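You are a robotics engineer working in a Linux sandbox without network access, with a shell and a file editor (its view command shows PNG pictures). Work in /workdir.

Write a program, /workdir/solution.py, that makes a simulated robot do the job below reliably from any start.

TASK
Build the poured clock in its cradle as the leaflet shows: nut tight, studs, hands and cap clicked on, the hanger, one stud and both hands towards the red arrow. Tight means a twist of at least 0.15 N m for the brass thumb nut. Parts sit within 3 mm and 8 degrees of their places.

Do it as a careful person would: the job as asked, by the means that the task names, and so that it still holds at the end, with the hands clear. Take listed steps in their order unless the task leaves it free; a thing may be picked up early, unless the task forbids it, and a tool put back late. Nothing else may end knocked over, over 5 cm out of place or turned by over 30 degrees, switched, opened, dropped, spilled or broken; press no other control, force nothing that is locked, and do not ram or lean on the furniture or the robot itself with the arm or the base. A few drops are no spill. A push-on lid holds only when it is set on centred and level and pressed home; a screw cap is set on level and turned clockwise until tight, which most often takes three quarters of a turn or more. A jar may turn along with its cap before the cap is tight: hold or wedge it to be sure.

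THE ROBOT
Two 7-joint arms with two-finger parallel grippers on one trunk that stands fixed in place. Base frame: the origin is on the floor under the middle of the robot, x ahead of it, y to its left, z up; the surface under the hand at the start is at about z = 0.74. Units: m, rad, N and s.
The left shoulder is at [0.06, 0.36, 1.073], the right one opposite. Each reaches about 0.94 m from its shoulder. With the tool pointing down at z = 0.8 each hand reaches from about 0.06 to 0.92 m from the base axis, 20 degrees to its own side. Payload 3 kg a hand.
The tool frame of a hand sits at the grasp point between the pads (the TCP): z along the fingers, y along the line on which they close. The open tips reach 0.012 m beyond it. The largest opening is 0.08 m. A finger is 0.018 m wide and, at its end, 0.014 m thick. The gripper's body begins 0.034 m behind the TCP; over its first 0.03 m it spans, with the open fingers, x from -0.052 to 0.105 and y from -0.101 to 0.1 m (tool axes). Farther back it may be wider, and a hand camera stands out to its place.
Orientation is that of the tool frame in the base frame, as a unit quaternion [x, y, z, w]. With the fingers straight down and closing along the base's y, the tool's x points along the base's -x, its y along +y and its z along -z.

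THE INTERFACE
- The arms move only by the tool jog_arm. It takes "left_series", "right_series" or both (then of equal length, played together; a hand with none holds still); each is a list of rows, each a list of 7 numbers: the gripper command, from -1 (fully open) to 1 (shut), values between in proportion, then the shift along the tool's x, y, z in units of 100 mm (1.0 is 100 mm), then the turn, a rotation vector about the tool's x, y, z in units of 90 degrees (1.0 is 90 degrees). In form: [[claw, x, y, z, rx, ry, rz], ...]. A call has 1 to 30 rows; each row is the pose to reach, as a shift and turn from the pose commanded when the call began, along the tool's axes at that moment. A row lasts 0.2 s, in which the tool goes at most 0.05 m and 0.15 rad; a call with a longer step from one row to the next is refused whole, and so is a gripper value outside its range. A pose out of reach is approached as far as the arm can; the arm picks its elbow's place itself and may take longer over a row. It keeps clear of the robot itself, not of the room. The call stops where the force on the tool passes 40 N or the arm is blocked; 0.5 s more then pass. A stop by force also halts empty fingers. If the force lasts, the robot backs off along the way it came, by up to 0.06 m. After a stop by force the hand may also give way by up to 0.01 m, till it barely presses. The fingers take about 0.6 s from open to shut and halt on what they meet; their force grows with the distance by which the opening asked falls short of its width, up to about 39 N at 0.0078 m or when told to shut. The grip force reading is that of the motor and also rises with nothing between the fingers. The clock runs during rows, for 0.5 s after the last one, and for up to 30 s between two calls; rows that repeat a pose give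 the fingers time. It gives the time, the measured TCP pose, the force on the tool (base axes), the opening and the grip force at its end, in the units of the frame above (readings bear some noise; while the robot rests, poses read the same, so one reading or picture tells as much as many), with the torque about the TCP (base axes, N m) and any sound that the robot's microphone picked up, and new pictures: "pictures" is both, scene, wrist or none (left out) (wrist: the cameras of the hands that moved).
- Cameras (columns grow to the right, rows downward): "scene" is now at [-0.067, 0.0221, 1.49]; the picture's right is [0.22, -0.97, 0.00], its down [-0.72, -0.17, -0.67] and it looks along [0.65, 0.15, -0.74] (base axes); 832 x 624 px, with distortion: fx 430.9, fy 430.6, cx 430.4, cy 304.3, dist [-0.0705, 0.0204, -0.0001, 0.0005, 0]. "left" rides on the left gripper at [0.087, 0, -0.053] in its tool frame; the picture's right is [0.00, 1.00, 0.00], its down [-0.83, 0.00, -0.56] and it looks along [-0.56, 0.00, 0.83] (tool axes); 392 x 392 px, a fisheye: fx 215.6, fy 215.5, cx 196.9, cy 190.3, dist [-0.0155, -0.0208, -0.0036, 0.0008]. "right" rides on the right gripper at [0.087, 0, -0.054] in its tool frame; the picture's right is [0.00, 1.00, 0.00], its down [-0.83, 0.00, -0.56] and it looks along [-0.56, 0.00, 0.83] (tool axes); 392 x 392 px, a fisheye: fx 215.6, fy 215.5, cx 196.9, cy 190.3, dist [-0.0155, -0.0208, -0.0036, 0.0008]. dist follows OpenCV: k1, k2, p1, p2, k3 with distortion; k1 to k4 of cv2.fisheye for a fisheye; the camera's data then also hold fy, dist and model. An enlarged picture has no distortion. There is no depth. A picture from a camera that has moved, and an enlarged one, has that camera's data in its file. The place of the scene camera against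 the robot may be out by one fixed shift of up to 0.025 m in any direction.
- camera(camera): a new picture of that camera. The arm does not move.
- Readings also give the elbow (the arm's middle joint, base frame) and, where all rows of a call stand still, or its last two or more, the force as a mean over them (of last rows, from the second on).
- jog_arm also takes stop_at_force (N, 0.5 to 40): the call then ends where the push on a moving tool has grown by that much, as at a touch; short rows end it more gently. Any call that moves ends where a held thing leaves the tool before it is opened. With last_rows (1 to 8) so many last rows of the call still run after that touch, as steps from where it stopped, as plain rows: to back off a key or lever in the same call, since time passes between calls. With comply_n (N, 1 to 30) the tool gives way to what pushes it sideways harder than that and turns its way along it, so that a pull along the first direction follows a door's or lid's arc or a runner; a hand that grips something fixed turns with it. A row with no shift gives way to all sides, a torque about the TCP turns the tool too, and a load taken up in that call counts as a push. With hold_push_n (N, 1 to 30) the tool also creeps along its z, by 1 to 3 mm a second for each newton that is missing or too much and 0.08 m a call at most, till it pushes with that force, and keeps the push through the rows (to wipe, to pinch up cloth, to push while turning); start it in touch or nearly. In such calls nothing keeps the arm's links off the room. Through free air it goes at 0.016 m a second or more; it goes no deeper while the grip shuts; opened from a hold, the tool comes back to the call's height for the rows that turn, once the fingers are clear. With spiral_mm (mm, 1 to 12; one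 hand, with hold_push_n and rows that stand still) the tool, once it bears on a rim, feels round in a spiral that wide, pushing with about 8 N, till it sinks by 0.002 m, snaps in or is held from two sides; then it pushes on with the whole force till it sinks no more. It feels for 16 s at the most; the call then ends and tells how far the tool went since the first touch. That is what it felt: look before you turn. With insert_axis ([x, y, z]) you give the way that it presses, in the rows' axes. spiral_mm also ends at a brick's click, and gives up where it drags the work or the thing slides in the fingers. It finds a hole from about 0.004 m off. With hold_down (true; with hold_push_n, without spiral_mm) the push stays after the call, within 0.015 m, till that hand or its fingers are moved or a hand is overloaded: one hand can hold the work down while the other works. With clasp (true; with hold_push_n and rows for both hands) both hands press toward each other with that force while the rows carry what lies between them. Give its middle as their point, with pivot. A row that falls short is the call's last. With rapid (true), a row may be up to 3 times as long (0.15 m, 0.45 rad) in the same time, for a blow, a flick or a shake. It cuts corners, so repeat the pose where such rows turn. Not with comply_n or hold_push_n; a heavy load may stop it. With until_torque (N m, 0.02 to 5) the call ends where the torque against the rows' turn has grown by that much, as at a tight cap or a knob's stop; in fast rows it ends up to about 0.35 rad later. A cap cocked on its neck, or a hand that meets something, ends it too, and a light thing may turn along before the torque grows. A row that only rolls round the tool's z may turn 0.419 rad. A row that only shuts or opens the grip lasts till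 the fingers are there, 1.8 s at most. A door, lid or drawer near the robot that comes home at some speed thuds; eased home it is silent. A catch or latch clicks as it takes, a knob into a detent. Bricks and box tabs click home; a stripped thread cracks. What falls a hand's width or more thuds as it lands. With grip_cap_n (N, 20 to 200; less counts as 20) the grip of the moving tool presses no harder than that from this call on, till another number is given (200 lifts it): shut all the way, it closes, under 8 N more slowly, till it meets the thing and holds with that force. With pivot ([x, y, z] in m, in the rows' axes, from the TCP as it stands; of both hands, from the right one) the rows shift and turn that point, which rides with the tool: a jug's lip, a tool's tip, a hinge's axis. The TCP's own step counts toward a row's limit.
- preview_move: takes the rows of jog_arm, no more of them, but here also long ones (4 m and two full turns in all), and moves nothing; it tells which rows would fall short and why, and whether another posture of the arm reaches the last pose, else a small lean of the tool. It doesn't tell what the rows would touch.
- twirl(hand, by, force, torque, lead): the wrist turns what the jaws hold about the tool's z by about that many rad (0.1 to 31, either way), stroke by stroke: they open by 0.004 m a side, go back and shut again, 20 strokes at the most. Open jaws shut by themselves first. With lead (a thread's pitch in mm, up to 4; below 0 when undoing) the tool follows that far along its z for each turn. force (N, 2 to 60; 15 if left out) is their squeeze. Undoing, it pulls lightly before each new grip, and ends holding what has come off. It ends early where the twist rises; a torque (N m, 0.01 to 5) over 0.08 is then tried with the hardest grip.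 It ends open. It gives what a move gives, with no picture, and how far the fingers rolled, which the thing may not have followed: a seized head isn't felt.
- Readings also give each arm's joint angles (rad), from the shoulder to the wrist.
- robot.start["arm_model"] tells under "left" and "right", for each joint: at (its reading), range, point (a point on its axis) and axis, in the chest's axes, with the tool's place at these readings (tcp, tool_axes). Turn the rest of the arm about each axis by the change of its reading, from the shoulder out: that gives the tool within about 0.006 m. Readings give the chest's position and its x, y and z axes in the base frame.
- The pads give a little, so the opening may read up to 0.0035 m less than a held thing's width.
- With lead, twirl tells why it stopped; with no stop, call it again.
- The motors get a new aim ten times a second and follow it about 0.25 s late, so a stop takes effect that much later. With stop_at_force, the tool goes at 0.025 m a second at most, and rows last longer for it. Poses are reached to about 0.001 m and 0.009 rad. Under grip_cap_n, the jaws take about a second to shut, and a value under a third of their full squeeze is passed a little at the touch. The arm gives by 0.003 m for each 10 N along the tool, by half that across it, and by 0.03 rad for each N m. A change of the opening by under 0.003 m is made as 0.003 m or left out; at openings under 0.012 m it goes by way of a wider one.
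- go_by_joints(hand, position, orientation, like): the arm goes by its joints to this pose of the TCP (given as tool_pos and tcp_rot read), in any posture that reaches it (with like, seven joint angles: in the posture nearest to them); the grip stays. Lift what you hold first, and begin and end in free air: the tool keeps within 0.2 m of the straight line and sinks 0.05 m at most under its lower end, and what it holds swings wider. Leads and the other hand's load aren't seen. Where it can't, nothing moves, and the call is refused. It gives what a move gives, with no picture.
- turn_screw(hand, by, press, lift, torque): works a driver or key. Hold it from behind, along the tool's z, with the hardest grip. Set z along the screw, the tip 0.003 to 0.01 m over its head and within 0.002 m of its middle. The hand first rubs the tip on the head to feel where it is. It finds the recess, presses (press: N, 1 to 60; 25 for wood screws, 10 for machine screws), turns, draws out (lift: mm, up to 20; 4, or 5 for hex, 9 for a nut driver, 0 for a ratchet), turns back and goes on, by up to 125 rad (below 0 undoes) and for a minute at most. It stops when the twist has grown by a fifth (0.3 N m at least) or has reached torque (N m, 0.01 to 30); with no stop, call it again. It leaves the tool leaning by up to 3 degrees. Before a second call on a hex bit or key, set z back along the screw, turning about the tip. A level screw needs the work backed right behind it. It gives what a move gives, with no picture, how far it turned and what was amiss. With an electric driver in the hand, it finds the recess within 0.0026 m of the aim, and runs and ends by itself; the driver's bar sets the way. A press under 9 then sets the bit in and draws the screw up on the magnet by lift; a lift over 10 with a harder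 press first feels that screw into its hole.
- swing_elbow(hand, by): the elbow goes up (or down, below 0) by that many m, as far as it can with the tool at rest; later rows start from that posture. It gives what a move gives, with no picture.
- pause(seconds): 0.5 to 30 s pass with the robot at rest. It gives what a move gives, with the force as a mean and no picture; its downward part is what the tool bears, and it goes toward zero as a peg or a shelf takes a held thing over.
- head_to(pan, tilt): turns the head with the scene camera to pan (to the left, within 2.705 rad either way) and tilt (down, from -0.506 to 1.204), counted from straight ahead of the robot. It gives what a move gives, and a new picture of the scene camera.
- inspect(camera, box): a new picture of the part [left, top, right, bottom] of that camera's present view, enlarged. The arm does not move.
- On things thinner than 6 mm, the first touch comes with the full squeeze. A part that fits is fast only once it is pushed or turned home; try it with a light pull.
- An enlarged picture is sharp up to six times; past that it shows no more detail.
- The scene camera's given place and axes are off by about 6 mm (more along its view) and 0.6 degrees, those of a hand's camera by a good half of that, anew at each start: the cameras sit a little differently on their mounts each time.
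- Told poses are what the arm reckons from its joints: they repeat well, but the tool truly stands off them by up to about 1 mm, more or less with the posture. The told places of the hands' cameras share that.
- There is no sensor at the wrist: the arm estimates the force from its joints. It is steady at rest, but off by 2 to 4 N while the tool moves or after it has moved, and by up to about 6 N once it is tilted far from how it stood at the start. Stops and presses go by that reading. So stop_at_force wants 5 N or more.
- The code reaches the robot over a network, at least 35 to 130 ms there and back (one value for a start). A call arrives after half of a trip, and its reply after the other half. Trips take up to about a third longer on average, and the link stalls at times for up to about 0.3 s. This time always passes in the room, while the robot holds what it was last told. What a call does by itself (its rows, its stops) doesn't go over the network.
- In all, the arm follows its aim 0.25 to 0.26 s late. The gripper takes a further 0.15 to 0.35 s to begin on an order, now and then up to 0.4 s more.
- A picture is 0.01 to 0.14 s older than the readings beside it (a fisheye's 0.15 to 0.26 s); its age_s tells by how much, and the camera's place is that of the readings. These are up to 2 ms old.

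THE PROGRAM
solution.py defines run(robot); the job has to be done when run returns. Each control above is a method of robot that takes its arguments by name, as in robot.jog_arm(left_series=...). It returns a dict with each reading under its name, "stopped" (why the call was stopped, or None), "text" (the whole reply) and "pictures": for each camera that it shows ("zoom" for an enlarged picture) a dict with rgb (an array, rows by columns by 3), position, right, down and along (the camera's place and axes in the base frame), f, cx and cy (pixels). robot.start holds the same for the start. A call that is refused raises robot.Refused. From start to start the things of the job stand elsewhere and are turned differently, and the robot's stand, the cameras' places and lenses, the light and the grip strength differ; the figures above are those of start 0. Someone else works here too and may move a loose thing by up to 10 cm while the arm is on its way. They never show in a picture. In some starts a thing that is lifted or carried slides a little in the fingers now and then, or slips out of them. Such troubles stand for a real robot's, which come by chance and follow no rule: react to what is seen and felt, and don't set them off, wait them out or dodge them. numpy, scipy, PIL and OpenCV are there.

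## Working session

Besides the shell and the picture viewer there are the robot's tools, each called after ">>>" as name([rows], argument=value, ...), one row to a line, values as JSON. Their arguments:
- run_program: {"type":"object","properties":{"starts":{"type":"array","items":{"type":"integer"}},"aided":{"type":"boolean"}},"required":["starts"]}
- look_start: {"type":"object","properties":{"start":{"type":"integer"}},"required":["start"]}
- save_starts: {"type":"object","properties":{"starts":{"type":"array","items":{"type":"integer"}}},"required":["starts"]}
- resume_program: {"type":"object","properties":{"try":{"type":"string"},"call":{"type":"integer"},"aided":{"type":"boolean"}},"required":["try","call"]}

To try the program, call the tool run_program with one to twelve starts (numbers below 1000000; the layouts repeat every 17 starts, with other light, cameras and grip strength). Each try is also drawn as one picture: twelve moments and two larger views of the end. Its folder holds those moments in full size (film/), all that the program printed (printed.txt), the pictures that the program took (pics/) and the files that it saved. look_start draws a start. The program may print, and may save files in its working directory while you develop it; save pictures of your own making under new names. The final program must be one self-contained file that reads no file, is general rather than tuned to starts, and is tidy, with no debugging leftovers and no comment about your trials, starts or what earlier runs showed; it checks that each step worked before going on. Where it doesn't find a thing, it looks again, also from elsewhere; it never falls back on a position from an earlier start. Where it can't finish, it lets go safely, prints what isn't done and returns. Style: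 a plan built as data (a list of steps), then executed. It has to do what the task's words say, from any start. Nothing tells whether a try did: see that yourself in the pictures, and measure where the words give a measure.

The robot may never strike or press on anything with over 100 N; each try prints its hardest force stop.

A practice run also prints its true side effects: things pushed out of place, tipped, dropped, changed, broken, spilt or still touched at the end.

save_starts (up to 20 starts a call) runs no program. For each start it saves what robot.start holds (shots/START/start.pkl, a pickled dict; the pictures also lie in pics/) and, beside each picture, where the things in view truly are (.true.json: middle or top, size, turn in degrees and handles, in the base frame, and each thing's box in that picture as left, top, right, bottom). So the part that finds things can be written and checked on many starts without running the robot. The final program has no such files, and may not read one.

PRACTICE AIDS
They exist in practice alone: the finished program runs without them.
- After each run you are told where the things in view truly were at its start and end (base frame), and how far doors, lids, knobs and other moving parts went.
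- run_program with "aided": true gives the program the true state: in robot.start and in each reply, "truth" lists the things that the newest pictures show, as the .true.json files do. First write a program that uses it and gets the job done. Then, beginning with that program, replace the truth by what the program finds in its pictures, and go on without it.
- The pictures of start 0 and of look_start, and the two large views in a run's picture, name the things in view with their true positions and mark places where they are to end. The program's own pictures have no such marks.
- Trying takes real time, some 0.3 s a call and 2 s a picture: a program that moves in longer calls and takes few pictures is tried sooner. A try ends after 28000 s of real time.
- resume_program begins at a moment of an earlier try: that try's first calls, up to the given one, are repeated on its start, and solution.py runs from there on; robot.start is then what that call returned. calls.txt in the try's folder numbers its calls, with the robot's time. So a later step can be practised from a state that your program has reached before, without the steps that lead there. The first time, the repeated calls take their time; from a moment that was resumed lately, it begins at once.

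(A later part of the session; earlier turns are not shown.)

```bash
cd /workdir; cat src/f_plan.py src/d_arm.py; ls runs | tail -30
```

```text
# ---------------------------------------------------------------- choosing arm and grasp

GAP = 10 * MM  # by how much the fingers open wider than a part
TIP_LEANS = np.array([0, 10, -10, 20, -20]) * DEG
Route = namedtuple("Route", "cost arm hold pick place")  # hold: the part in the tool's frame; then two tool poses


def spun(pose, count=24):
    return [pose @ flat((0, 0, 0), yaw) for yaw in np.arange(count) * 2 * np.pi / count]


def alike(part, pose):
    """The poses in which a part is the same as in this one."""
    return [pose] if part.sides else spun(pose)


def tips_on(frame, lean, across=0.0):
    """A leaning tool whose fingertips touch the origin of a frame, this far across from their middle."""
    rot = frame.rot @ attitude(0, lean)
    return Pose(frame.at - rot @ [8 * MM * np.sign(lean), across, TIP], rot)


def holds(part, rot):
    """The places between the pads for a part that is turned like this, each with its cost."""
    line = np.linspace(-0.5, 0.5, 29)[:, None] * part.height * rot[:, 2]
    for middle in block(range(-8, 9, 2), [0], np.arange(4, 14, 0.7)):
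        x, _, z = (middle + line).T
        inside = np.min([9 * MM - abs(x), z + 6 * MM, TIP - z], axis=0)
        hold = Pose(middle - rot @ part.middle, rot)
        lowest = hold.inverse(block([-9, 9], [0], [TIP / MM]))[:, 2].min()
        if np.mean(inside > 0) * part.height > 2.5 * MM and lowest >= part.keep_off:
            yield 4 * (1 - np.clip(inside / (2 * MM), 0, 1).mean()) ** 2 + (middle[0] / (11 * MM)) ** 2, hold


def posture_cost(arm, tool):
    """Low for a tool that points down, within easy reach, with its camera towards the robot."""
    tilt, roll = np.arccos(np.clip(-tool.rot[2, 2], -1, 1)), abs(tool.rot[2, 1])
    if tilt > 73 * DEG or roll > 0.6:
        return np.inf
    twist = wrap(bearing(tool.rot[:, 1]) - 90 * DEG - bearing(tool.at - arm.shoulder))
    return arm.strain(tool) + (tilt / (32 * DEG)) ** 2 + (roll / 0.35) ** 2 + (twist / np.pi) ** 2


def crowding_costs(terrain, tools, fingers):
    """For each tool pose: 0 with plenty of room round the fingers, infinite if the hand would touch something."""
    tips, body = (np.array([tool(points) for tool in tools]) for points in (fingers, BODY))
    room = {margin: terrain.clearance(tips, margin) / MM for margin in (0, 2, 5, 9)}
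    costs = 4 * (room[2] < 0.5) + (room[5] < 0.5) + 0.3 * (room[9] < 0.5) + 0.3 * np.clip(2 - room[2], 0, 1.5)
    return np.where((room[0] < 0.5) | (terrain.clearance(body, 10) < 0), np.inf, costs)


def first_reached(arm, costs, tools):
    """The cheapest of these tool poses that the arm really reaches, with its cost."""
    for index in np.argsort(costs):
        if np.isfinite(costs[index]) and arm.reaches(tools[index]):
            return costs[index], tools[index]
    return np.inf, None


def best_pose(arms, terrain, tools, fingers):
    """The arm and the one of these tool poses that suit best. The pose is None if no arm gets to any."""
    crowding = crowding_costs(terrain, tools, fingers)
    choices = [(*first_reached(arm, crowding + [posture_cost(arm, tool) for tool in tools], tools), arm)
               for arm in arms]
    _, tool, arm = min(choices, key=lambda choice: choice[0])
    return arm, tool


def pinches(body):
    """Tool poses that pinch a small body anywhere from above, each with its cost and the width that it spans."""
    for frame in spun(Pose(body.mean(0)), 36):
        x, y, z = frame.inverse(body).T
        for offset in np.arange(x.min() + 2 * MM, x.max() - MM, 2 * MM):
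            core, near, wide = (abs(x - offset) < reach * MM for reach in (5, 9, 11))
            width, taper = np.ptp(y[near]), np.ptp(y[wide]) - np.ptp(y[core])
            bottom = max(z.min(), z[core].min() - 2 * MM)
            for lean, lift in product(TIP_LEANS, (0, 2 * MM, 5.5 * MM)):
                rise, rot = lift + 9 * MM * abs(np.sin(lean)), frame.rot @ attitude(0, lean)
                missed = rise / (z[core].max() - bottom)
                if missed < 0.55 and width < WIDEST - GAP:
                    tips = frame([offset, y[near].min() + width / 2, bottom + rise + 0.7 * MM])
                    cost = (offset / 0.02) ** 2 + (width / 0.04) ** 2 + taper / (2 * MM) + 4 * missed
                    yield cost, Pose(tips - TIP * rot[:, 2], rot), width


def plan_pinch(arms, terrain, body, jitter):
    """An arm, a tool pose and an opening to take a thing anyhow. The jitter varies the choice between tries."""
    options = []
    for cost, tool, width in pinches(body):
        opening = width + 0.8 * GAP
        cost += crowding_costs(terrain, [tool], finger_points(width, opening))[0] + jitter * np.random.random()
        options += [(cost + posture_cost(arm, tool), arm, tool, opening) for arm in arms if np.isfinite(cost)]
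    for _, arm, tool, opening in sorted(options, key=lambda option: option[0]):
        if arm.reaches(tool):
            return arm, tool, opening
    raise Trouble("there is no room for the fingers")


def plan_route(arms, terrain, part, starts, goals, leans):
    """The best way to take a part from one of the starts to one of the goals in one go, or None."""
    fingers, options = finger_points(part.width, part.width + GAP), []
    for arm, lean, side in product(arms, leans, spun(Pose(), part.sides or 1)):
        rot = attitude(0, lean).T @ side.rot
        grasp = Pose(TIP * UP, rot).inverse
        ends = [[(cost, pose) for pose in poses if np.isfinite(cost := posture_cost(arm, pose @ grasp))]
                for poses in (starts, goals)]
        if all(ends):
            least = sum(min(cost for cost, _ in end) for end in ends)
            options += [(least + cost, cost, arm, hold, ends) for cost, hold in holds(part, rot)]
    best = Route(np.inf, None, None, None, None)
    for least, hold_cost, arm, hold, ends in sorted(options, key=lambda option: option[0]):
        if least >= best.cost:
            break
        tools = [[pose @ hold.inverse for _, pose in end] for end in ends]
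        costs = [crowding_costs(terrain, poses, fingers) + [cost for cost, _ in end] for poses, end in zip(tools, ends)]
        if hold_cost + costs[0].min() + costs[1].min() < best.cost:
            (pick_cost, pick), (place_cost, place) = (first_reached(arm, *end) for end in zip(costs, tools))
            route = Route(hold_cost + pick_cost + place_cost, arm, hold, pick, place)
            best = min(best, route, key=lambda route: route.cost)
    return best if best.arm else None


# ---------------------------------------------------------------- the arms

TIP = 12.3 * MM  # how far the fingers reach beyond the TCP
WIDEST = 0.08
FULL_STRETCH = 0.715  # from the shoulder to the wrist
BODY = np.vstack([block(range(-32, 33, 16), range(-102, 103, 17), [-39]), block([-32, 32], [-102, 102], [-65, -90]),
                  block([-54], range(-45, 46, 15), [-46, -90]), block([50, 67, 84, 101], range(-36, 37, 18), [-50]),
                  block([101], [-36, 0, 36], [-90]), drum(75, -140, -200, -260, count=10)])  # points on a hand


def finger_points(width, opening):
    """Points all over the fingers on their way between two openings (tool frame)."""
    return np.vstack([block(np.linspace(-9, 9, 5), side * np.linspace(width / 2 / MM, opening / 2 / MM + thick, 6), [z])
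                      for side in (-1, 1) for z, thick in ((TIP / MM, 14), (3, 15), (-6, 17), (-20, 25))])


def finger_solids(opening):
    """What the fingers hide from their camera (tool frame)."""
    return [block([-x, x], side * (opening / 2 / MM + np.array(ys)), zs) for side in (-1, 1)
            for x, ys, zs in ((10.5, [0.5, 13], [-7, 10.5]), (13, [3, 28], [-45, -4]))]


class Chain:
    """The joints of one arm, to tell which poses it reaches."""

    def __init__(self, model, chest):
        self.rest = np.array(model["at"])
        self.low, self.high = np.array(model["range"]).T
        self.axes = np.array(model["axis"]) @ chest.rot.T
        self.points = chest(model["point"])
        self.tool = chest @ Pose(model["tcp"], np.array(model["tool_axes"]).T)

    def forward(self, joints):
        """The tool's pose at these joint angles, and the Jacobian there."""
        moved, points, axes = Pose(), [], []
        for point, axis, angle in zip(self.points, self.axes, joints - self.rest):
            points.append(moved(point))
            axes.append(moved.rot @ axis)
            rot = turn(*axis * angle)
            moved = moved @ Pose(point - rot @ point, rot)
        tool = moved @ self.tool
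        return tool, np.hstack([np.cross(axes, tool.at - points), axes]).T

    def solve(self, pose, joints, rounds):
        """Joint angles for a pose, starting from the given ones, and by how much they miss it."""
        for _ in range(rounds):
            tool, jacobian = self.forward(joints)
            error = np.r_[pose.at - tool.at, rotvec(pose.rot @ tool.rot.T)]
            inverse = jacobian.T @ np.linalg.inv(jacobian @ jacobian.T + 1e-4 * np.eye(6))
            ease = np.maximum(0, self.low + 0.3 - joints) - np.maximum(0, joints - self.high + 0.3)
            step = inverse @ error + 0.3 * (ease - inverse @ jacobian @ ease)
            joints = np.clip(joints + step * min(1, 0.4 / (abs(step).max() + 1e-9)), self.low, self.high)
        return joints, norm(error[:3]) + 0.1 * norm(error[3:])


class Arm:
    """One arm with its gripper. It keeps track of the commanded pose, from which rows are counted."""

    def __init__(self, rig, side):
        self.rig, self.side = rig, side
        start = rig.robot.start
        self.chain = Chain(start["arm_model"][side], Pose(start["chest position"], np.array(start["chest axes"]).T))
        self.shoulder = self.chain.points[0]
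        rest = self.chain.tool
        self.middle_twist = (bearing(-rest.rot[:, 0]) - bearing(rest.at - self.shoulder) + self.chain.axes[6, 2]
                             * ((self.chain.low[6] + self.chain.high[6]) / 2 - self.chain.rest[6]))
        outward = np.sign(self.shoulder[1])
        self.parking = Pose([0.34, outward * 0.5, TABLE + 0.27], attitude(outward * 15 * DEG))
        self.home = self.posture(self.parking)[0]
        self.optics = start["pictures"][side]
        self.lens = self.pose.inverse @ View(self.optics).camera
        self.opening, self.load, self.hold = self.reading("grip_width"), None, None
        self.take_measured()

    def reading(self, name):
        return self.rig.readings[f"{self.side}_{name}"]

    @property
    def pose(self):
        return Pose(self.reading("tool_pos"), Rotation.from_quat(self.reading("tcp_rot")).as_matrix())

    @property
    def force(self):
        return np.array(self.reading("ft_force"))

    @property
    def is_parked(self):
        return norm(self.aim.at - self.parking.at) < 0.02

    def grips(self, kind):
        """Tells whether the fingers stand as they do with such a part between them."""
        part = PARTS[kind]
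        return abs(self.reading("grip_width") + MM - (part.height if kind == "face" else part.width)) < 2.5 * MM

    def take_measured(self):
        self.aim, self.doubt, self.samples = self.pose, np.inf, 0

    def polar(self, pose):
        """A pose as distance, azimuth, height, twist and swing about this shoulder."""
        offset = pose.at - self.shoulder
        rot = turn(z=-bearing(offset)) @ pose.rot @ DOWN
        swing = np.cross(UP, rot[:, 2])
        swing *= np.arctan2(norm(swing), rot[2, 2]) / max(norm(swing), 1e-9)
        twist = self.middle_twist + wrap(bearing(turn(*-swing) @ rot[:, 0]) - self.middle_twist)
        return np.array([norm(offset[:2]), bearing(offset), offset[2], twist, *swing[:2]])

    def arc(self, start, end, count, pull_in=0.0):
        """Poses from one to the other that stay within the range of the wrist."""
        first, last = self.polar(start), self.polar(end)
        poses = []
        for share in np.linspace(0, 1, count + 1)[1:]:
            distance, azimuth, height, twist, *swing = first + (last - first) * share
            place = self.shoulder + (distance - pull_in * np.sin(np.pi * share)) * level(azimuth) + height * UP
            poses.append(Pose(place, turn(z=azimuth) @ turn(*swing) @ attitude(twist)))
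        return poses

    def stretch(self, pose):
        x, y, z = pose.inverse(self.shoulder)
        return np.hypot(np.hypot(x, y) - 0.088, z + 0.207)

    def strain(self, pose):
        """How awkward a pose is for this arm: near 0 when easy, infinite when out of reach."""
        stretch, twist = self.stretch(pose), abs(self.polar(pose)[3] - self.middle_twist)
        if stretch > FULL_STRETCH or twist > 158 * DEG:
            return np.inf
        return (max(0, stretch - 0.68) / 0.025) ** 2 + (max(0, twist - 110 * DEG) / (45 * DEG)) ** 2

    def posture(self, pose):
        """The joint angles with which the arm gets to a pose from its first one, and by how much they miss it."""
        joints = self.chain.rest
        for between in self.arc(self.chain.tool, pose, 5):
            joints, _ = self.chain.solve(between, joints, 3)
        return self.chain.solve(pose, joints, 12)

    def reaches(self, pose):
        if np.isinf(self.strain(pose)):
            return False
        joints, miss = self.posture(pose)
        return miss < 2 * MM and min((joints - self.chain.low).min(), (self.chain.high - joints).min()) > 0.12

    def follow(self, poses, openings=None, touching=False, **options):
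        """Goes through the poses, a row for each, and returns the last reply."""
        rows = list(zip(poses, openings or [self.opening] * len(poses)))
        travelled = norm(poses[-1].at - self.aim.at)
        while rows:
            count = 15 if len(rows) > 15 and norm(np.ptp([self.polar(pose)[3] for pose, _ in rows[:30]])) > 2.5 else 30
            batch, rows = rows[:count], rows[count:]
            series = []
            for pose, opening in batch:
                step = self.aim.inverse @ pose
                series.append([float(np.clip(1 - 2 * opening / WIDEST, -1, 1)), *(10 * step.at).tolist(),
                               *(rotvec(step.rot) / (90 * DEG)).tolist()])
            reply = self.rig.call("jog_arm", **{f"{self.side}_series": series}, **options)
            self.aim, self.opening = batch[-1]
            if reply["stopped"]:
                self.take_measured()
                if self.load and "left the tool" in reply["stopped"]:
                    kind, self.load = self.load, None
                    raise Trouble(f"the {kind} has slipped out of the fingers")
                if not touching:
                    raise Trouble(f"the {self.side} arm was stopped: {reply['stopped']}")
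                return reply
        if not touching:
            self.settle(travelled)
        return reply

    def settle(self, travelled):
        """In free air the measured pose scatters about the commanded one, so it corrects the account."""
        measured = self.pose
        miss, twist = measured.at - self.aim.at, rotvec(measured.rot @ self.aim.rot.T)
        if np.isfinite(self.doubt) and (norm(miss) > 6 * MM or norm(twist) > 2 * DEG):
            self.take_measured()
            raise Trouble(f"the {self.side} arm fell short")
        self.samples = min(self.samples + 1, 6)
        self.doubt = min(self.doubt, 1.0) + (0.003 * travelled) ** 2
        gain = self.doubt / (self.doubt + (0.45 * MM) ** 2)
        self.doubt *= 1 - gain
        self.aim = Pose(self.aim.at + gain * miss, turn(*twist / self.samples) @ self.aim.rot)

    def line(self, start, end, step):
        swing = rotvec(end.rot @ start.rot.T)
        count = int(max(norm(end.at - start.at) / step, norm(swing) / min(0.12, 5 * step))) + 1
        return [Pose(start.at + (end.at - start.at) * share, turn(*swing * share) @ start.rot)
                for share in np.linspace(0, 1, count + 1)[1:]]

    def move(self, pose, opening=None, step=0.03, rest=1, **options):
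        """Goes straight to a pose and stays there for some rows."""
        self.opening = self.opening if opening is None else opening
        return self.follow(self.line(self.aim, pose, step) + [pose] * rest, **options)

    def grip(self, opening, **options):
        self.move(self.aim, opening, rest=0, **options)

    def clear(self, pose, terrain):
        """Tells whether the hand and its load stay well above everything in this pose."""
        return terrain.clearance(pose(np.vstack([BODY, finger_points(0, WIDEST), *self.carried()])), 20) > 12 * MM

    def drawn_in(self, pose):
        """The pose, or one nearer to the shoulder if it is too far."""
        while self.stretch(pose) > FULL_STRETCH:
            pose += -2 * MM * level(bearing(pose.at - self.shoulder))
        return pose

    def travel(self, pose, terrain, opening=None):
        """Goes up, over and down to a pose, as low as the things on the way allow."""
        for pull_in, height in product((0, 0.08), TABLE + np.array([0.07, 0.1, 0.13, 0.17, 0.22, 0.28])):
            start, end = (self.drawn_in(stop + max(0, height - stop.at[2]) * UP) for stop in (self.aim, pose))
            distance, azimuth, rise, twist, *swing = abs(self.polar(end) - self.polar(start))
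            count = max((np.hypot(distance + np.pi * pull_in, rise) + 0.9 * azimuth) / 0.04,
                        (azimuth + twist + norm(swing)) / 0.13)
            way = self.arc(start, end, int(count) + 1, pull_in)
            if all(self.clear(between, terrain) for between in [start] + way):
                break
        if opening is not None and abs(opening - self.opening) > MM:
            self.move(start, rest=0)
            self.opening = opening
        self.follow(self.line(self.aim, start, 0.03) + way + self.line(end, pose, 0.03) + [pose] * 3)

    def park(self, terrain, opening=None):
        """Goes out of the way. The elbow stays where steep leans have taken it, so it is set back there."""
        self.travel(self.parking, terrain, opening)
        if abs(self.reading("joint angles") - self.home).max() > 0.4:
            with suppress(Trouble):
                self.rig.call("go_by_joints", hand=self.side, position=self.parking.at.tolist(),
                              orientation=Rotation.from_matrix(self.parking.rot).as_quat().tolist(),
                              like=self.home.tolist())
            self.take_measured()

    def lower(self, pose, slow=8 * MM, force=5):
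        """Goes down to a pose, feeling its way at the end, and returns how far above it the tool stopped."""
        if self.aim.at[2] > pose.at[2] + slow + MM:
            self.move(pose + slow * UP, step=0.01, rest=0)
        self.move(pose, step=1.5 * MM, touching=True, stop_at_force=force)
        return self.pose.at[2] - pose.at[2]

    def rise(self, height, way=UP):
        self.move(Pose([*self.aim.at[:2], self.pose.at[2]], self.aim.rot) + height * way, step=8 * MM, rest=0)

    def look(self, points, margin):
        """An enlarged view of these points and the margin (mm) round them, with the fingers ruled out."""
        view = self.rig.zoom(self.side, self.optics, (self.pose @ self.lens).inverse(padded(points, margin)))
        view.camera = self.pose @ self.lens
        view.blank([self.pose(solid) for solid in finger_solids(self.reading("grip_width"))])
        return view

    def carried(self):
        return [self.hold(solid) for _, solid in PARTS[self.load].shape] if self.load else []

    def calibrate(self):
        """Finds how the camera really sits on the open gripper, from the finger pads in its picture."""
        view = self.rig.zoom(self.side, self.optics, self.lens.inverse(padded(points_of(PADS), 10)))
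        view.camera = self.lens
        pads = observe(view, PADS, guess(Pose(), 4, (0.35, 0.01, 0.35)), blur=0.01)
        if pads.support > 0.6:
            self.lens = pads.pose.inverse @ self.lens


class Rig:
    """The robot with its newest readings."""

    def __init__(self, robot):
        self.robot, self.readings, self.snapped = robot, robot.start, False
        self.arms = [Arm(self, "left"), Arm(self, "right")]

    def call(self, control, **arguments):
        """Uses a control of the robot, and notes the readings and whether a part was heard to snap in."""
        try:
            reply = getattr(self.robot, control)(**arguments)
        except self.robot.Refused as refusal:
            raise Trouble(f"{control} was refused: {refusal}") from refusal
        if "left_tool_pos" in reply:
            self.readings = reply
        self.snapped |= "snap" in str(reply.get("heard"))
        return reply

    def zoom(self, camera, optics, points):
        """An enlarged view that takes in these points, given in the camera's own frame."""
        matrix = np.array([[optics["f"], 0, optics["cx"]], [0, optics["fy"], optics["cy"]], [0, 0, 1]])
        project = cv2.fisheye.projectPoints if optics["model"] == "fisheye" else cv2.projectPoints
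        ahead = np.maximum(points, [-np.inf, -np.inf, 0.02])[None]
        pixels = project(ahead, np.zeros(3), np.zeros(3), matrix, np.array(optics["dist"]))[0].reshape(-1, 2)
        size = np.array(optics["rgb"].shape[1::-1])
        half = size * np.clip((np.ptp(pixels, axis=0) / size).max(), 1 / 6, 0.9) / 2
        middle = np.clip((pixels.min(0) + pixels.max(0)) / 2, half, size - half)
        box = np.rint([*middle - half, *middle + half]).astype(int).tolist()
        return View(self.call("inspect", camera=camera, box=box)["pictures"]["zoom"])
055_start208
055_start209
055_start210
055_start211
056_start212
056_start213
056_start214
056_start215
056_start216
056_start217
056_start218
056_start219
056_start220
056_start221
056_start222
056_start223
057_start212
058_start215
059_start212
059_start221
059_start224
059_start225
059_start226
059_start227
059_start228
059_start229
059_start230
059_start231
059_start232
059_start233
```

```bash
cd /workdir; cat src/a_base.py src/b_vision.py
```

```text
"""Builds the poured clock in its cradle, in the order of the leaflet.

The head camera finds the things roughly, the hand cameras measure them, and a small planner picks
the arm and the grasp for each part. Lengths are in m; the sizes of the parts are written in mm.
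"""
from collections import namedtuple
from contextlib import suppress
from itertools import accumulate, chain, islice, product

import cv2
import numpy as np
from scipy.linalg import block_diag
from scipy.optimize import least_squares
from scipy.spatial.transform import Rotation

MM = 0.001
DEG = np.pi / 180
UP = np.array([0.0, 0.0, 1.0])
DOWN = np.diag([-1.0, 1.0, -1.0])  # a tool that points down, its camera towards the robot
TABLE = 0.74  # about; each thing's height is measured
norm = np.linalg.norm


class Trouble(Exception):
    """A step did not go as it should and has to be tried again."""


TROUBLES = (Trouble, ValueError, cv2.error)  # the other two come of fitting to a picture that shows nothing of use


# ---------------------------------------------------------------- geometry

def turn(x=0.0, y=0.0, z=0.0):
    """The matrix of a rotation vector."""
    return cv2.Rodrigues(np.array([x, y, z], float))[0]


def rotvec(rot):
    return Rotation.from_matrix(rot).as_rotvec()


def level(angle):
    """The level unit vector at this angle."""
    return np.array([np.cos(angle), np.sin(angle), 0.0])


def bearing(vector):
    return np.arctan2(vector[1], vector[0])


def wrap(angle, period=2 * np.pi):
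    return (angle + period / 2) % period - period / 2


def off_ray(eye, through, point):
    """How far a point lies off the ray from the eye through another one."""
    return norm(np.cross(through - eye, point - eye)) / norm(through - eye)


def main_axis(points):
    """The level direction in which points spread the most, towards their thinner end."""
    spread = (points - points.mean(0)) * [1, 1, 0]
    axis = np.linalg.svd(spread, full_matrices=False)[2][0]
    return axis if np.sum((spread @ axis) ** 3) > 0 else -axis


def attitude(heading, lean=0.0):
    """A tool whose camera looks along the heading and whose fingers lean that way."""
    return turn(z=heading) @ turn(y=-lean) @ DOWN


class Pose:
    """A place and an orientation. Calling it maps points from its frame to the outer one."""

    def __init__(self, at=(0, 0, 0), rot=np.eye(3)):
        self.at, self.rot = np.array(at, float), np.array(rot, float)

    def __call__(self, points):
        return np.asarray(points) @ self.rot.T + self.at

    def __matmul__(self, other):
        return Pose(self(other.at), self.rot @ other.rot)

    def __add__(self, shift):
        return Pose(self.at + shift, self.rot)

    @property
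    def inverse(self):
        return Pose(-self.at @ self.rot, self.rot.T)

    @property
    def yaw(self):
        return bearing(self.rot[:, 0])

    @property
    def tilt(self):
        return np.arccos(np.clip(self.rot[2, 2], -1, 1))


def flat(at, yaw=0.0):
    return Pose(at, turn(z=yaw))


def drum(radius, *heights, at=(0, 0), count=40):
    """Rings round an upright axis, from sizes in mm."""
    return MM * np.array([radius * level(angle) + [*at, height] for height in heights
                          for angle in np.arange(count) * 2 * np.pi / count])


def block(xs, ys, zs):
    """All points of a grid, from sizes in mm."""
    return MM * np.array(list(product(xs, ys, zs)), float)


def padded(points, margin):
    """The points with a margin (mm) round each."""
    return (points[:, None] + block(*[[-0.8 * margin, 0.8 * margin]] * 3)).reshape(-1, 3)


# ---------------------------------------------------------------- measuring in pictures

CUES = {  # each is high on one kind of surface
    "brass": lambda r, g, b: np.maximum(1 - b / np.maximum(r, g), -0.1),
    "shiny brass": lambda r, g, b: np.maximum(CUES["brass"](r, g, b), (b - 195) / 80),  # it may mirror a lamp
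    "yellow": lambda r, g, b: np.maximum(np.minimum(r, g) - b, 0) / 200,
    "red": lambda r, g, b: 1 - g / r,
    "white": lambda r, g, b: np.log(np.minimum(r, b)),
    "dark": lambda r, g, b: -0.5 * np.log(r + g + b),
    "blue": lambda r, g, b: np.minimum((b - r) / (b + r), 0.3),
    "hole": lambda r, g, b: -0.2 * np.log(np.maximum(b - 0.7 * r, 0) + 8),
}
Outline = namedtuple("Outline", "points normals cues")
Estimate = namedtuple("Estimate", "pose cov support")  # support: the share of the outline seen on edges


class View:
    """An enlarged picture and its camera."""

    def __init__(self, picture):
        self.camera = Pose(picture["position"], np.array([picture["right"], picture["down"], picture["along"]]).T)
        self.focal, self.middle = picture["f"], np.array([picture["cx"], picture["cy"]])
        self.rgb = cv2.GaussianBlur(picture["rgb"].astype(np.float32), (0, 0), 0.8) + 2
        self.maps = {}

    def project(self, points):
        local = (points - self.camera.at) @ self.camera.rot
        return self.middle + self.focal * local[..., :2] / np.maximum(local[..., 2:], MM)

    def sample(self, points):
        """The colours at a grid of points, NaN where they are out of sight."""
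        pixels = self.project(points).astype(np.float32)
        return cv2.remap(self.rgb, pixels, None, cv2.INTER_LINEAR, borderValue=(np.nan,) * 3)

    def pixel_size(self, point):
        return self.camera.inverse(point)[2] / self.focal

    def slopes(self, outline, pose):
        """How far each point of an outline moves outward (pixels) with the shifts and turns of the pose."""
        moves = (self.project(outline.points + 1e-5 * np.eye(3)[:, None]) - self.project(outline.points)) / 1e-5
        shifts = (moves * outline.normals).sum(2).T
        return np.hstack([shifts, np.cross(outline.points - pose.at, shifts)])

    def rim(self, solid):
        """The corners of a convex solid that make its silhouette, in order and closed."""
        order = cv2.convexHull(self.project(solid).astype(np.float32), returnPoints=False)[:, 0]
        return solid[np.r_[order, order[0]]]

    def blank(self, solids):
        """Rules out what these convex solids hide."""
        for solid in solids:
            cv2.fillConvexPoly(self.rgb, self.project(self.rim(solid)).round().astype(np.int32), (np.nan,) * 3)
        self.maps = {}

    def outline(self, shape, pose, spacing=4):
        """Points along the edges of a shape: convex solids (or bare edges) with their cues, front ones last."""
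        rims = [self.rim(pose(solid)) if len(solid) > 2 else pose(solid) for _, solid in shape]
        corners = [self.project(rim) for rim in rims]
        sides = [np.diff(ring, axis=0) for ring in corners]
        outward = [side[:, ::-1] * [1, -1] / (norm(side, axis=1, keepdims=True) + 1e-9) for side in sides]
        found = []
        for index, (cue, _) in enumerate(shape):
            way = np.r_[0, np.cumsum(norm(sides[index], axis=1))]
            marks = np.arange(spacing / 2, min(way[-1], 4000) if cue else 0, spacing)
            points = np.array([np.interp(marks, way, column) for column in rims[index].T]).T
            seen = np.ones(len(marks), bool)
            for other, (other_cue, solid) in enumerate(shape):
                if len(solid) > 2 and (other > index or other < index and other_cue == cue):
                    beyond = self.project(points) @ outward[other].T - (corners[other][1:] * outward[other]).sum(1)
                    seen &= beyond.max(1) > 1.5
            normals = outward[index][np.searchsorted(way, marks[seen]) - 1]
            found.append((points[seen], normals, np.full(len(normals), cue or "")))
        return Outline(*(np.concatenate(column) for column in zip(*found)))

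    def is_dazzled(self, shape, pose):
        """Tells whether a mirrored lamp whites out what is round a thing."""
        outline = self.outline(shape, pose)
        pixels = np.float32([self.project(outline.points) + outline.normals * 2 * MM / self.pixel_size(pose.at)])
        shades = cv2.remap(self.rgb.min(2), pixels, None, cv2.INTER_NEAREST, borderValue=np.nan)
        return (shades > 215).sum() > 0.5 * np.isfinite(shades).sum()

    def contrast(self, outline, pixels, gap):
        """The cue inside less the cue outside, at a row of pixels for each point. NaN where hidden."""
        values = np.zeros(pixels.shape[:2])
        for cue in set(outline.cues):
            if cue not in self.maps:
                self.maps[cue] = CUES[cue](*cv2.split(self.rgb))
            own = outline.cues == cue
            for sign in (1, -1):
                spots = (pixels[own] - sign * gap * outline.normals[own, None]).astype(np.float32)
                values[own] += sign * cv2.remap(self.maps[cue], spots, None, cv2.INTER_LINEAR, borderValue=np.nan)
        return np.where(outline.cues[:, None] == "white", abs(values), values)  # shaded white may be the darker side

    def edges(self, outline, reach):
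        """For each point of an outline, how far out the best edge lies (pixels) and how clear it is."""
        offsets = np.arange(-reach - 1, reach + 2)
        pixels = self.project(outline.points)[:, None] + offsets[:, None] * outline.normals[:, None]
        profile = self.contrast(outline, pixels, 1.5)
        visible = np.isfinite(profile[:, reach - 1:reach + 4]).all(1)
        profile = np.nan_to_num(profile)
        best = (profile * (1 - 0.6 * (offsets / (reach + 1)) ** 2))[:, 1:-1].argmax(1) + 1
        before, peak, after = (profile[np.arange(len(best)), best + step] for step in (-1, 0, 1))
        fraction = np.clip(0.5 * (after - before) / np.maximum(2 * peak - before - after, 1e-6), -1, 1)
        return offsets[best] + fraction, np.clip((peak - 0.02) / 0.06, 0, 1) * visible, visible


def guess(pose, shifts, turns):
    """An estimate that may be off by about these shifts (mm) and turns (degrees) along x, y and z."""
    return Estimate(pose, np.diag(np.r_[np.ones(3) * shifts * MM, np.ones(3) * turns * DEG] ** 2), 0.0)


def widened(estimate, shifts):
    return estimate._replace(cov=estimate.cov + guess(None, shifts, 0).cov)


def nudged(pose, change):
    return Pose(pose.at + change[:3], turn(*change[3:]) @ pose.rot)


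def search(view, shape, estimate):
    """Tries a grid of likely poses. Returns the one with the most contrast and the grid's step in pixels."""
    pose, root = estimate.pose, np.linalg.cholesky(estimate.cov)
    outline = view.outline(shape, pose, 6)
    if len(outline.points) < 6:
        raise Trouble("a thing is out of sight")
    _, sigmas, axes = np.linalg.svd(view.slopes(outline, pose) @ root, full_matrices=False)
    sigmas *= np.sqrt(2 / len(outline.points))
    step = 2
    while np.prod(2 * np.round(2.8 * sigmas / step) + 1) > 5000:
        step *= 1.1
    counts = np.round(2.8 * sigmas / step)
    grid = np.array(list(product(*(np.arange(-count, count + 1) for count in counts)))) * step / (sigmas + 1e-9)
    changes = grid @ axes @ root.T
    points = outline.points[:, None] + changes[:, :3] + np.cross(changes[:, 3:], outline.points[:, None] - pose.at)
    scores = np.clip(np.nan_to_num(view.contrast(outline, view.project(points), step)), -0.3, 0.3).sum(0)
    return nudged(pose, changes[(scores * (1 - 0.012 * (grid ** 2).sum(1))).argmax()]), step


def observe(view, shape, estimate, blur=1.5):
    """Improves an estimate by pulling the outline of the shape onto the edges in a view.

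    Blur makes a thing look larger or smaller all round, by about this many pixels. That swell is fitted too.
    """
    prior = estimate.cov + guess(None, 0.3, 0.05).cov
    pose, step = search(view, shape, estimate._replace(cov=prior))
    stiffness, swell = block_diag(np.linalg.inv(prior), blur ** -2), 0.0
    for reach in np.geomspace(max(2.5 * step, 1.5 * MM / view.pixel_size(pose.at)), 4, 7).round().astype(int):
        outline = view.outline(shape, pose)
        offsets, clear, visible = view.edges(outline, reach)
        slopes = np.c_[view.slopes(outline, pose), np.ones(len(offsets))]
        weights = clear / (1 + ((offsets - swell) / (0.4 * reach)) ** 2) ** 2 * 25 / (visible.sum() + 25)
        cov = np.linalg.inv(stiffness + slopes.T @ (weights[:, None] * slopes))
        back = np.r_[estimate.pose.at - pose.at, rotvec(estimate.pose.rot @ pose.rot.T), 0]
        *change, swell = cov @ (slopes.T @ (weights * offsets) + stiffness @ back)
        pose = nudged(pose, change)
    return Estimate(pose, cov[:6, :6], (clear / (1 + ((offsets - swell) / 1.5) ** 4)).sum() / (visible.sum() + 5))


def likeliest(views, shape, guesses):
    """Follows each guess through all views and returns the estimate that explains them best."""
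    results = []
    for first in guesses:
        steps = list(accumulate(views, lambda estimate, view: observe(view, shape, estimate), initial=first))[1:]
        moved = steps[-1].pose.at - first.pose.at
        support = np.mean([step.support for step in steps])
        results.append((support - 0.005 * moved[2] ** 2 / first.cov[2, 2], steps[-1]._replace(support=support)))
    return max(results, key=lambda result: result[0])[1]
```

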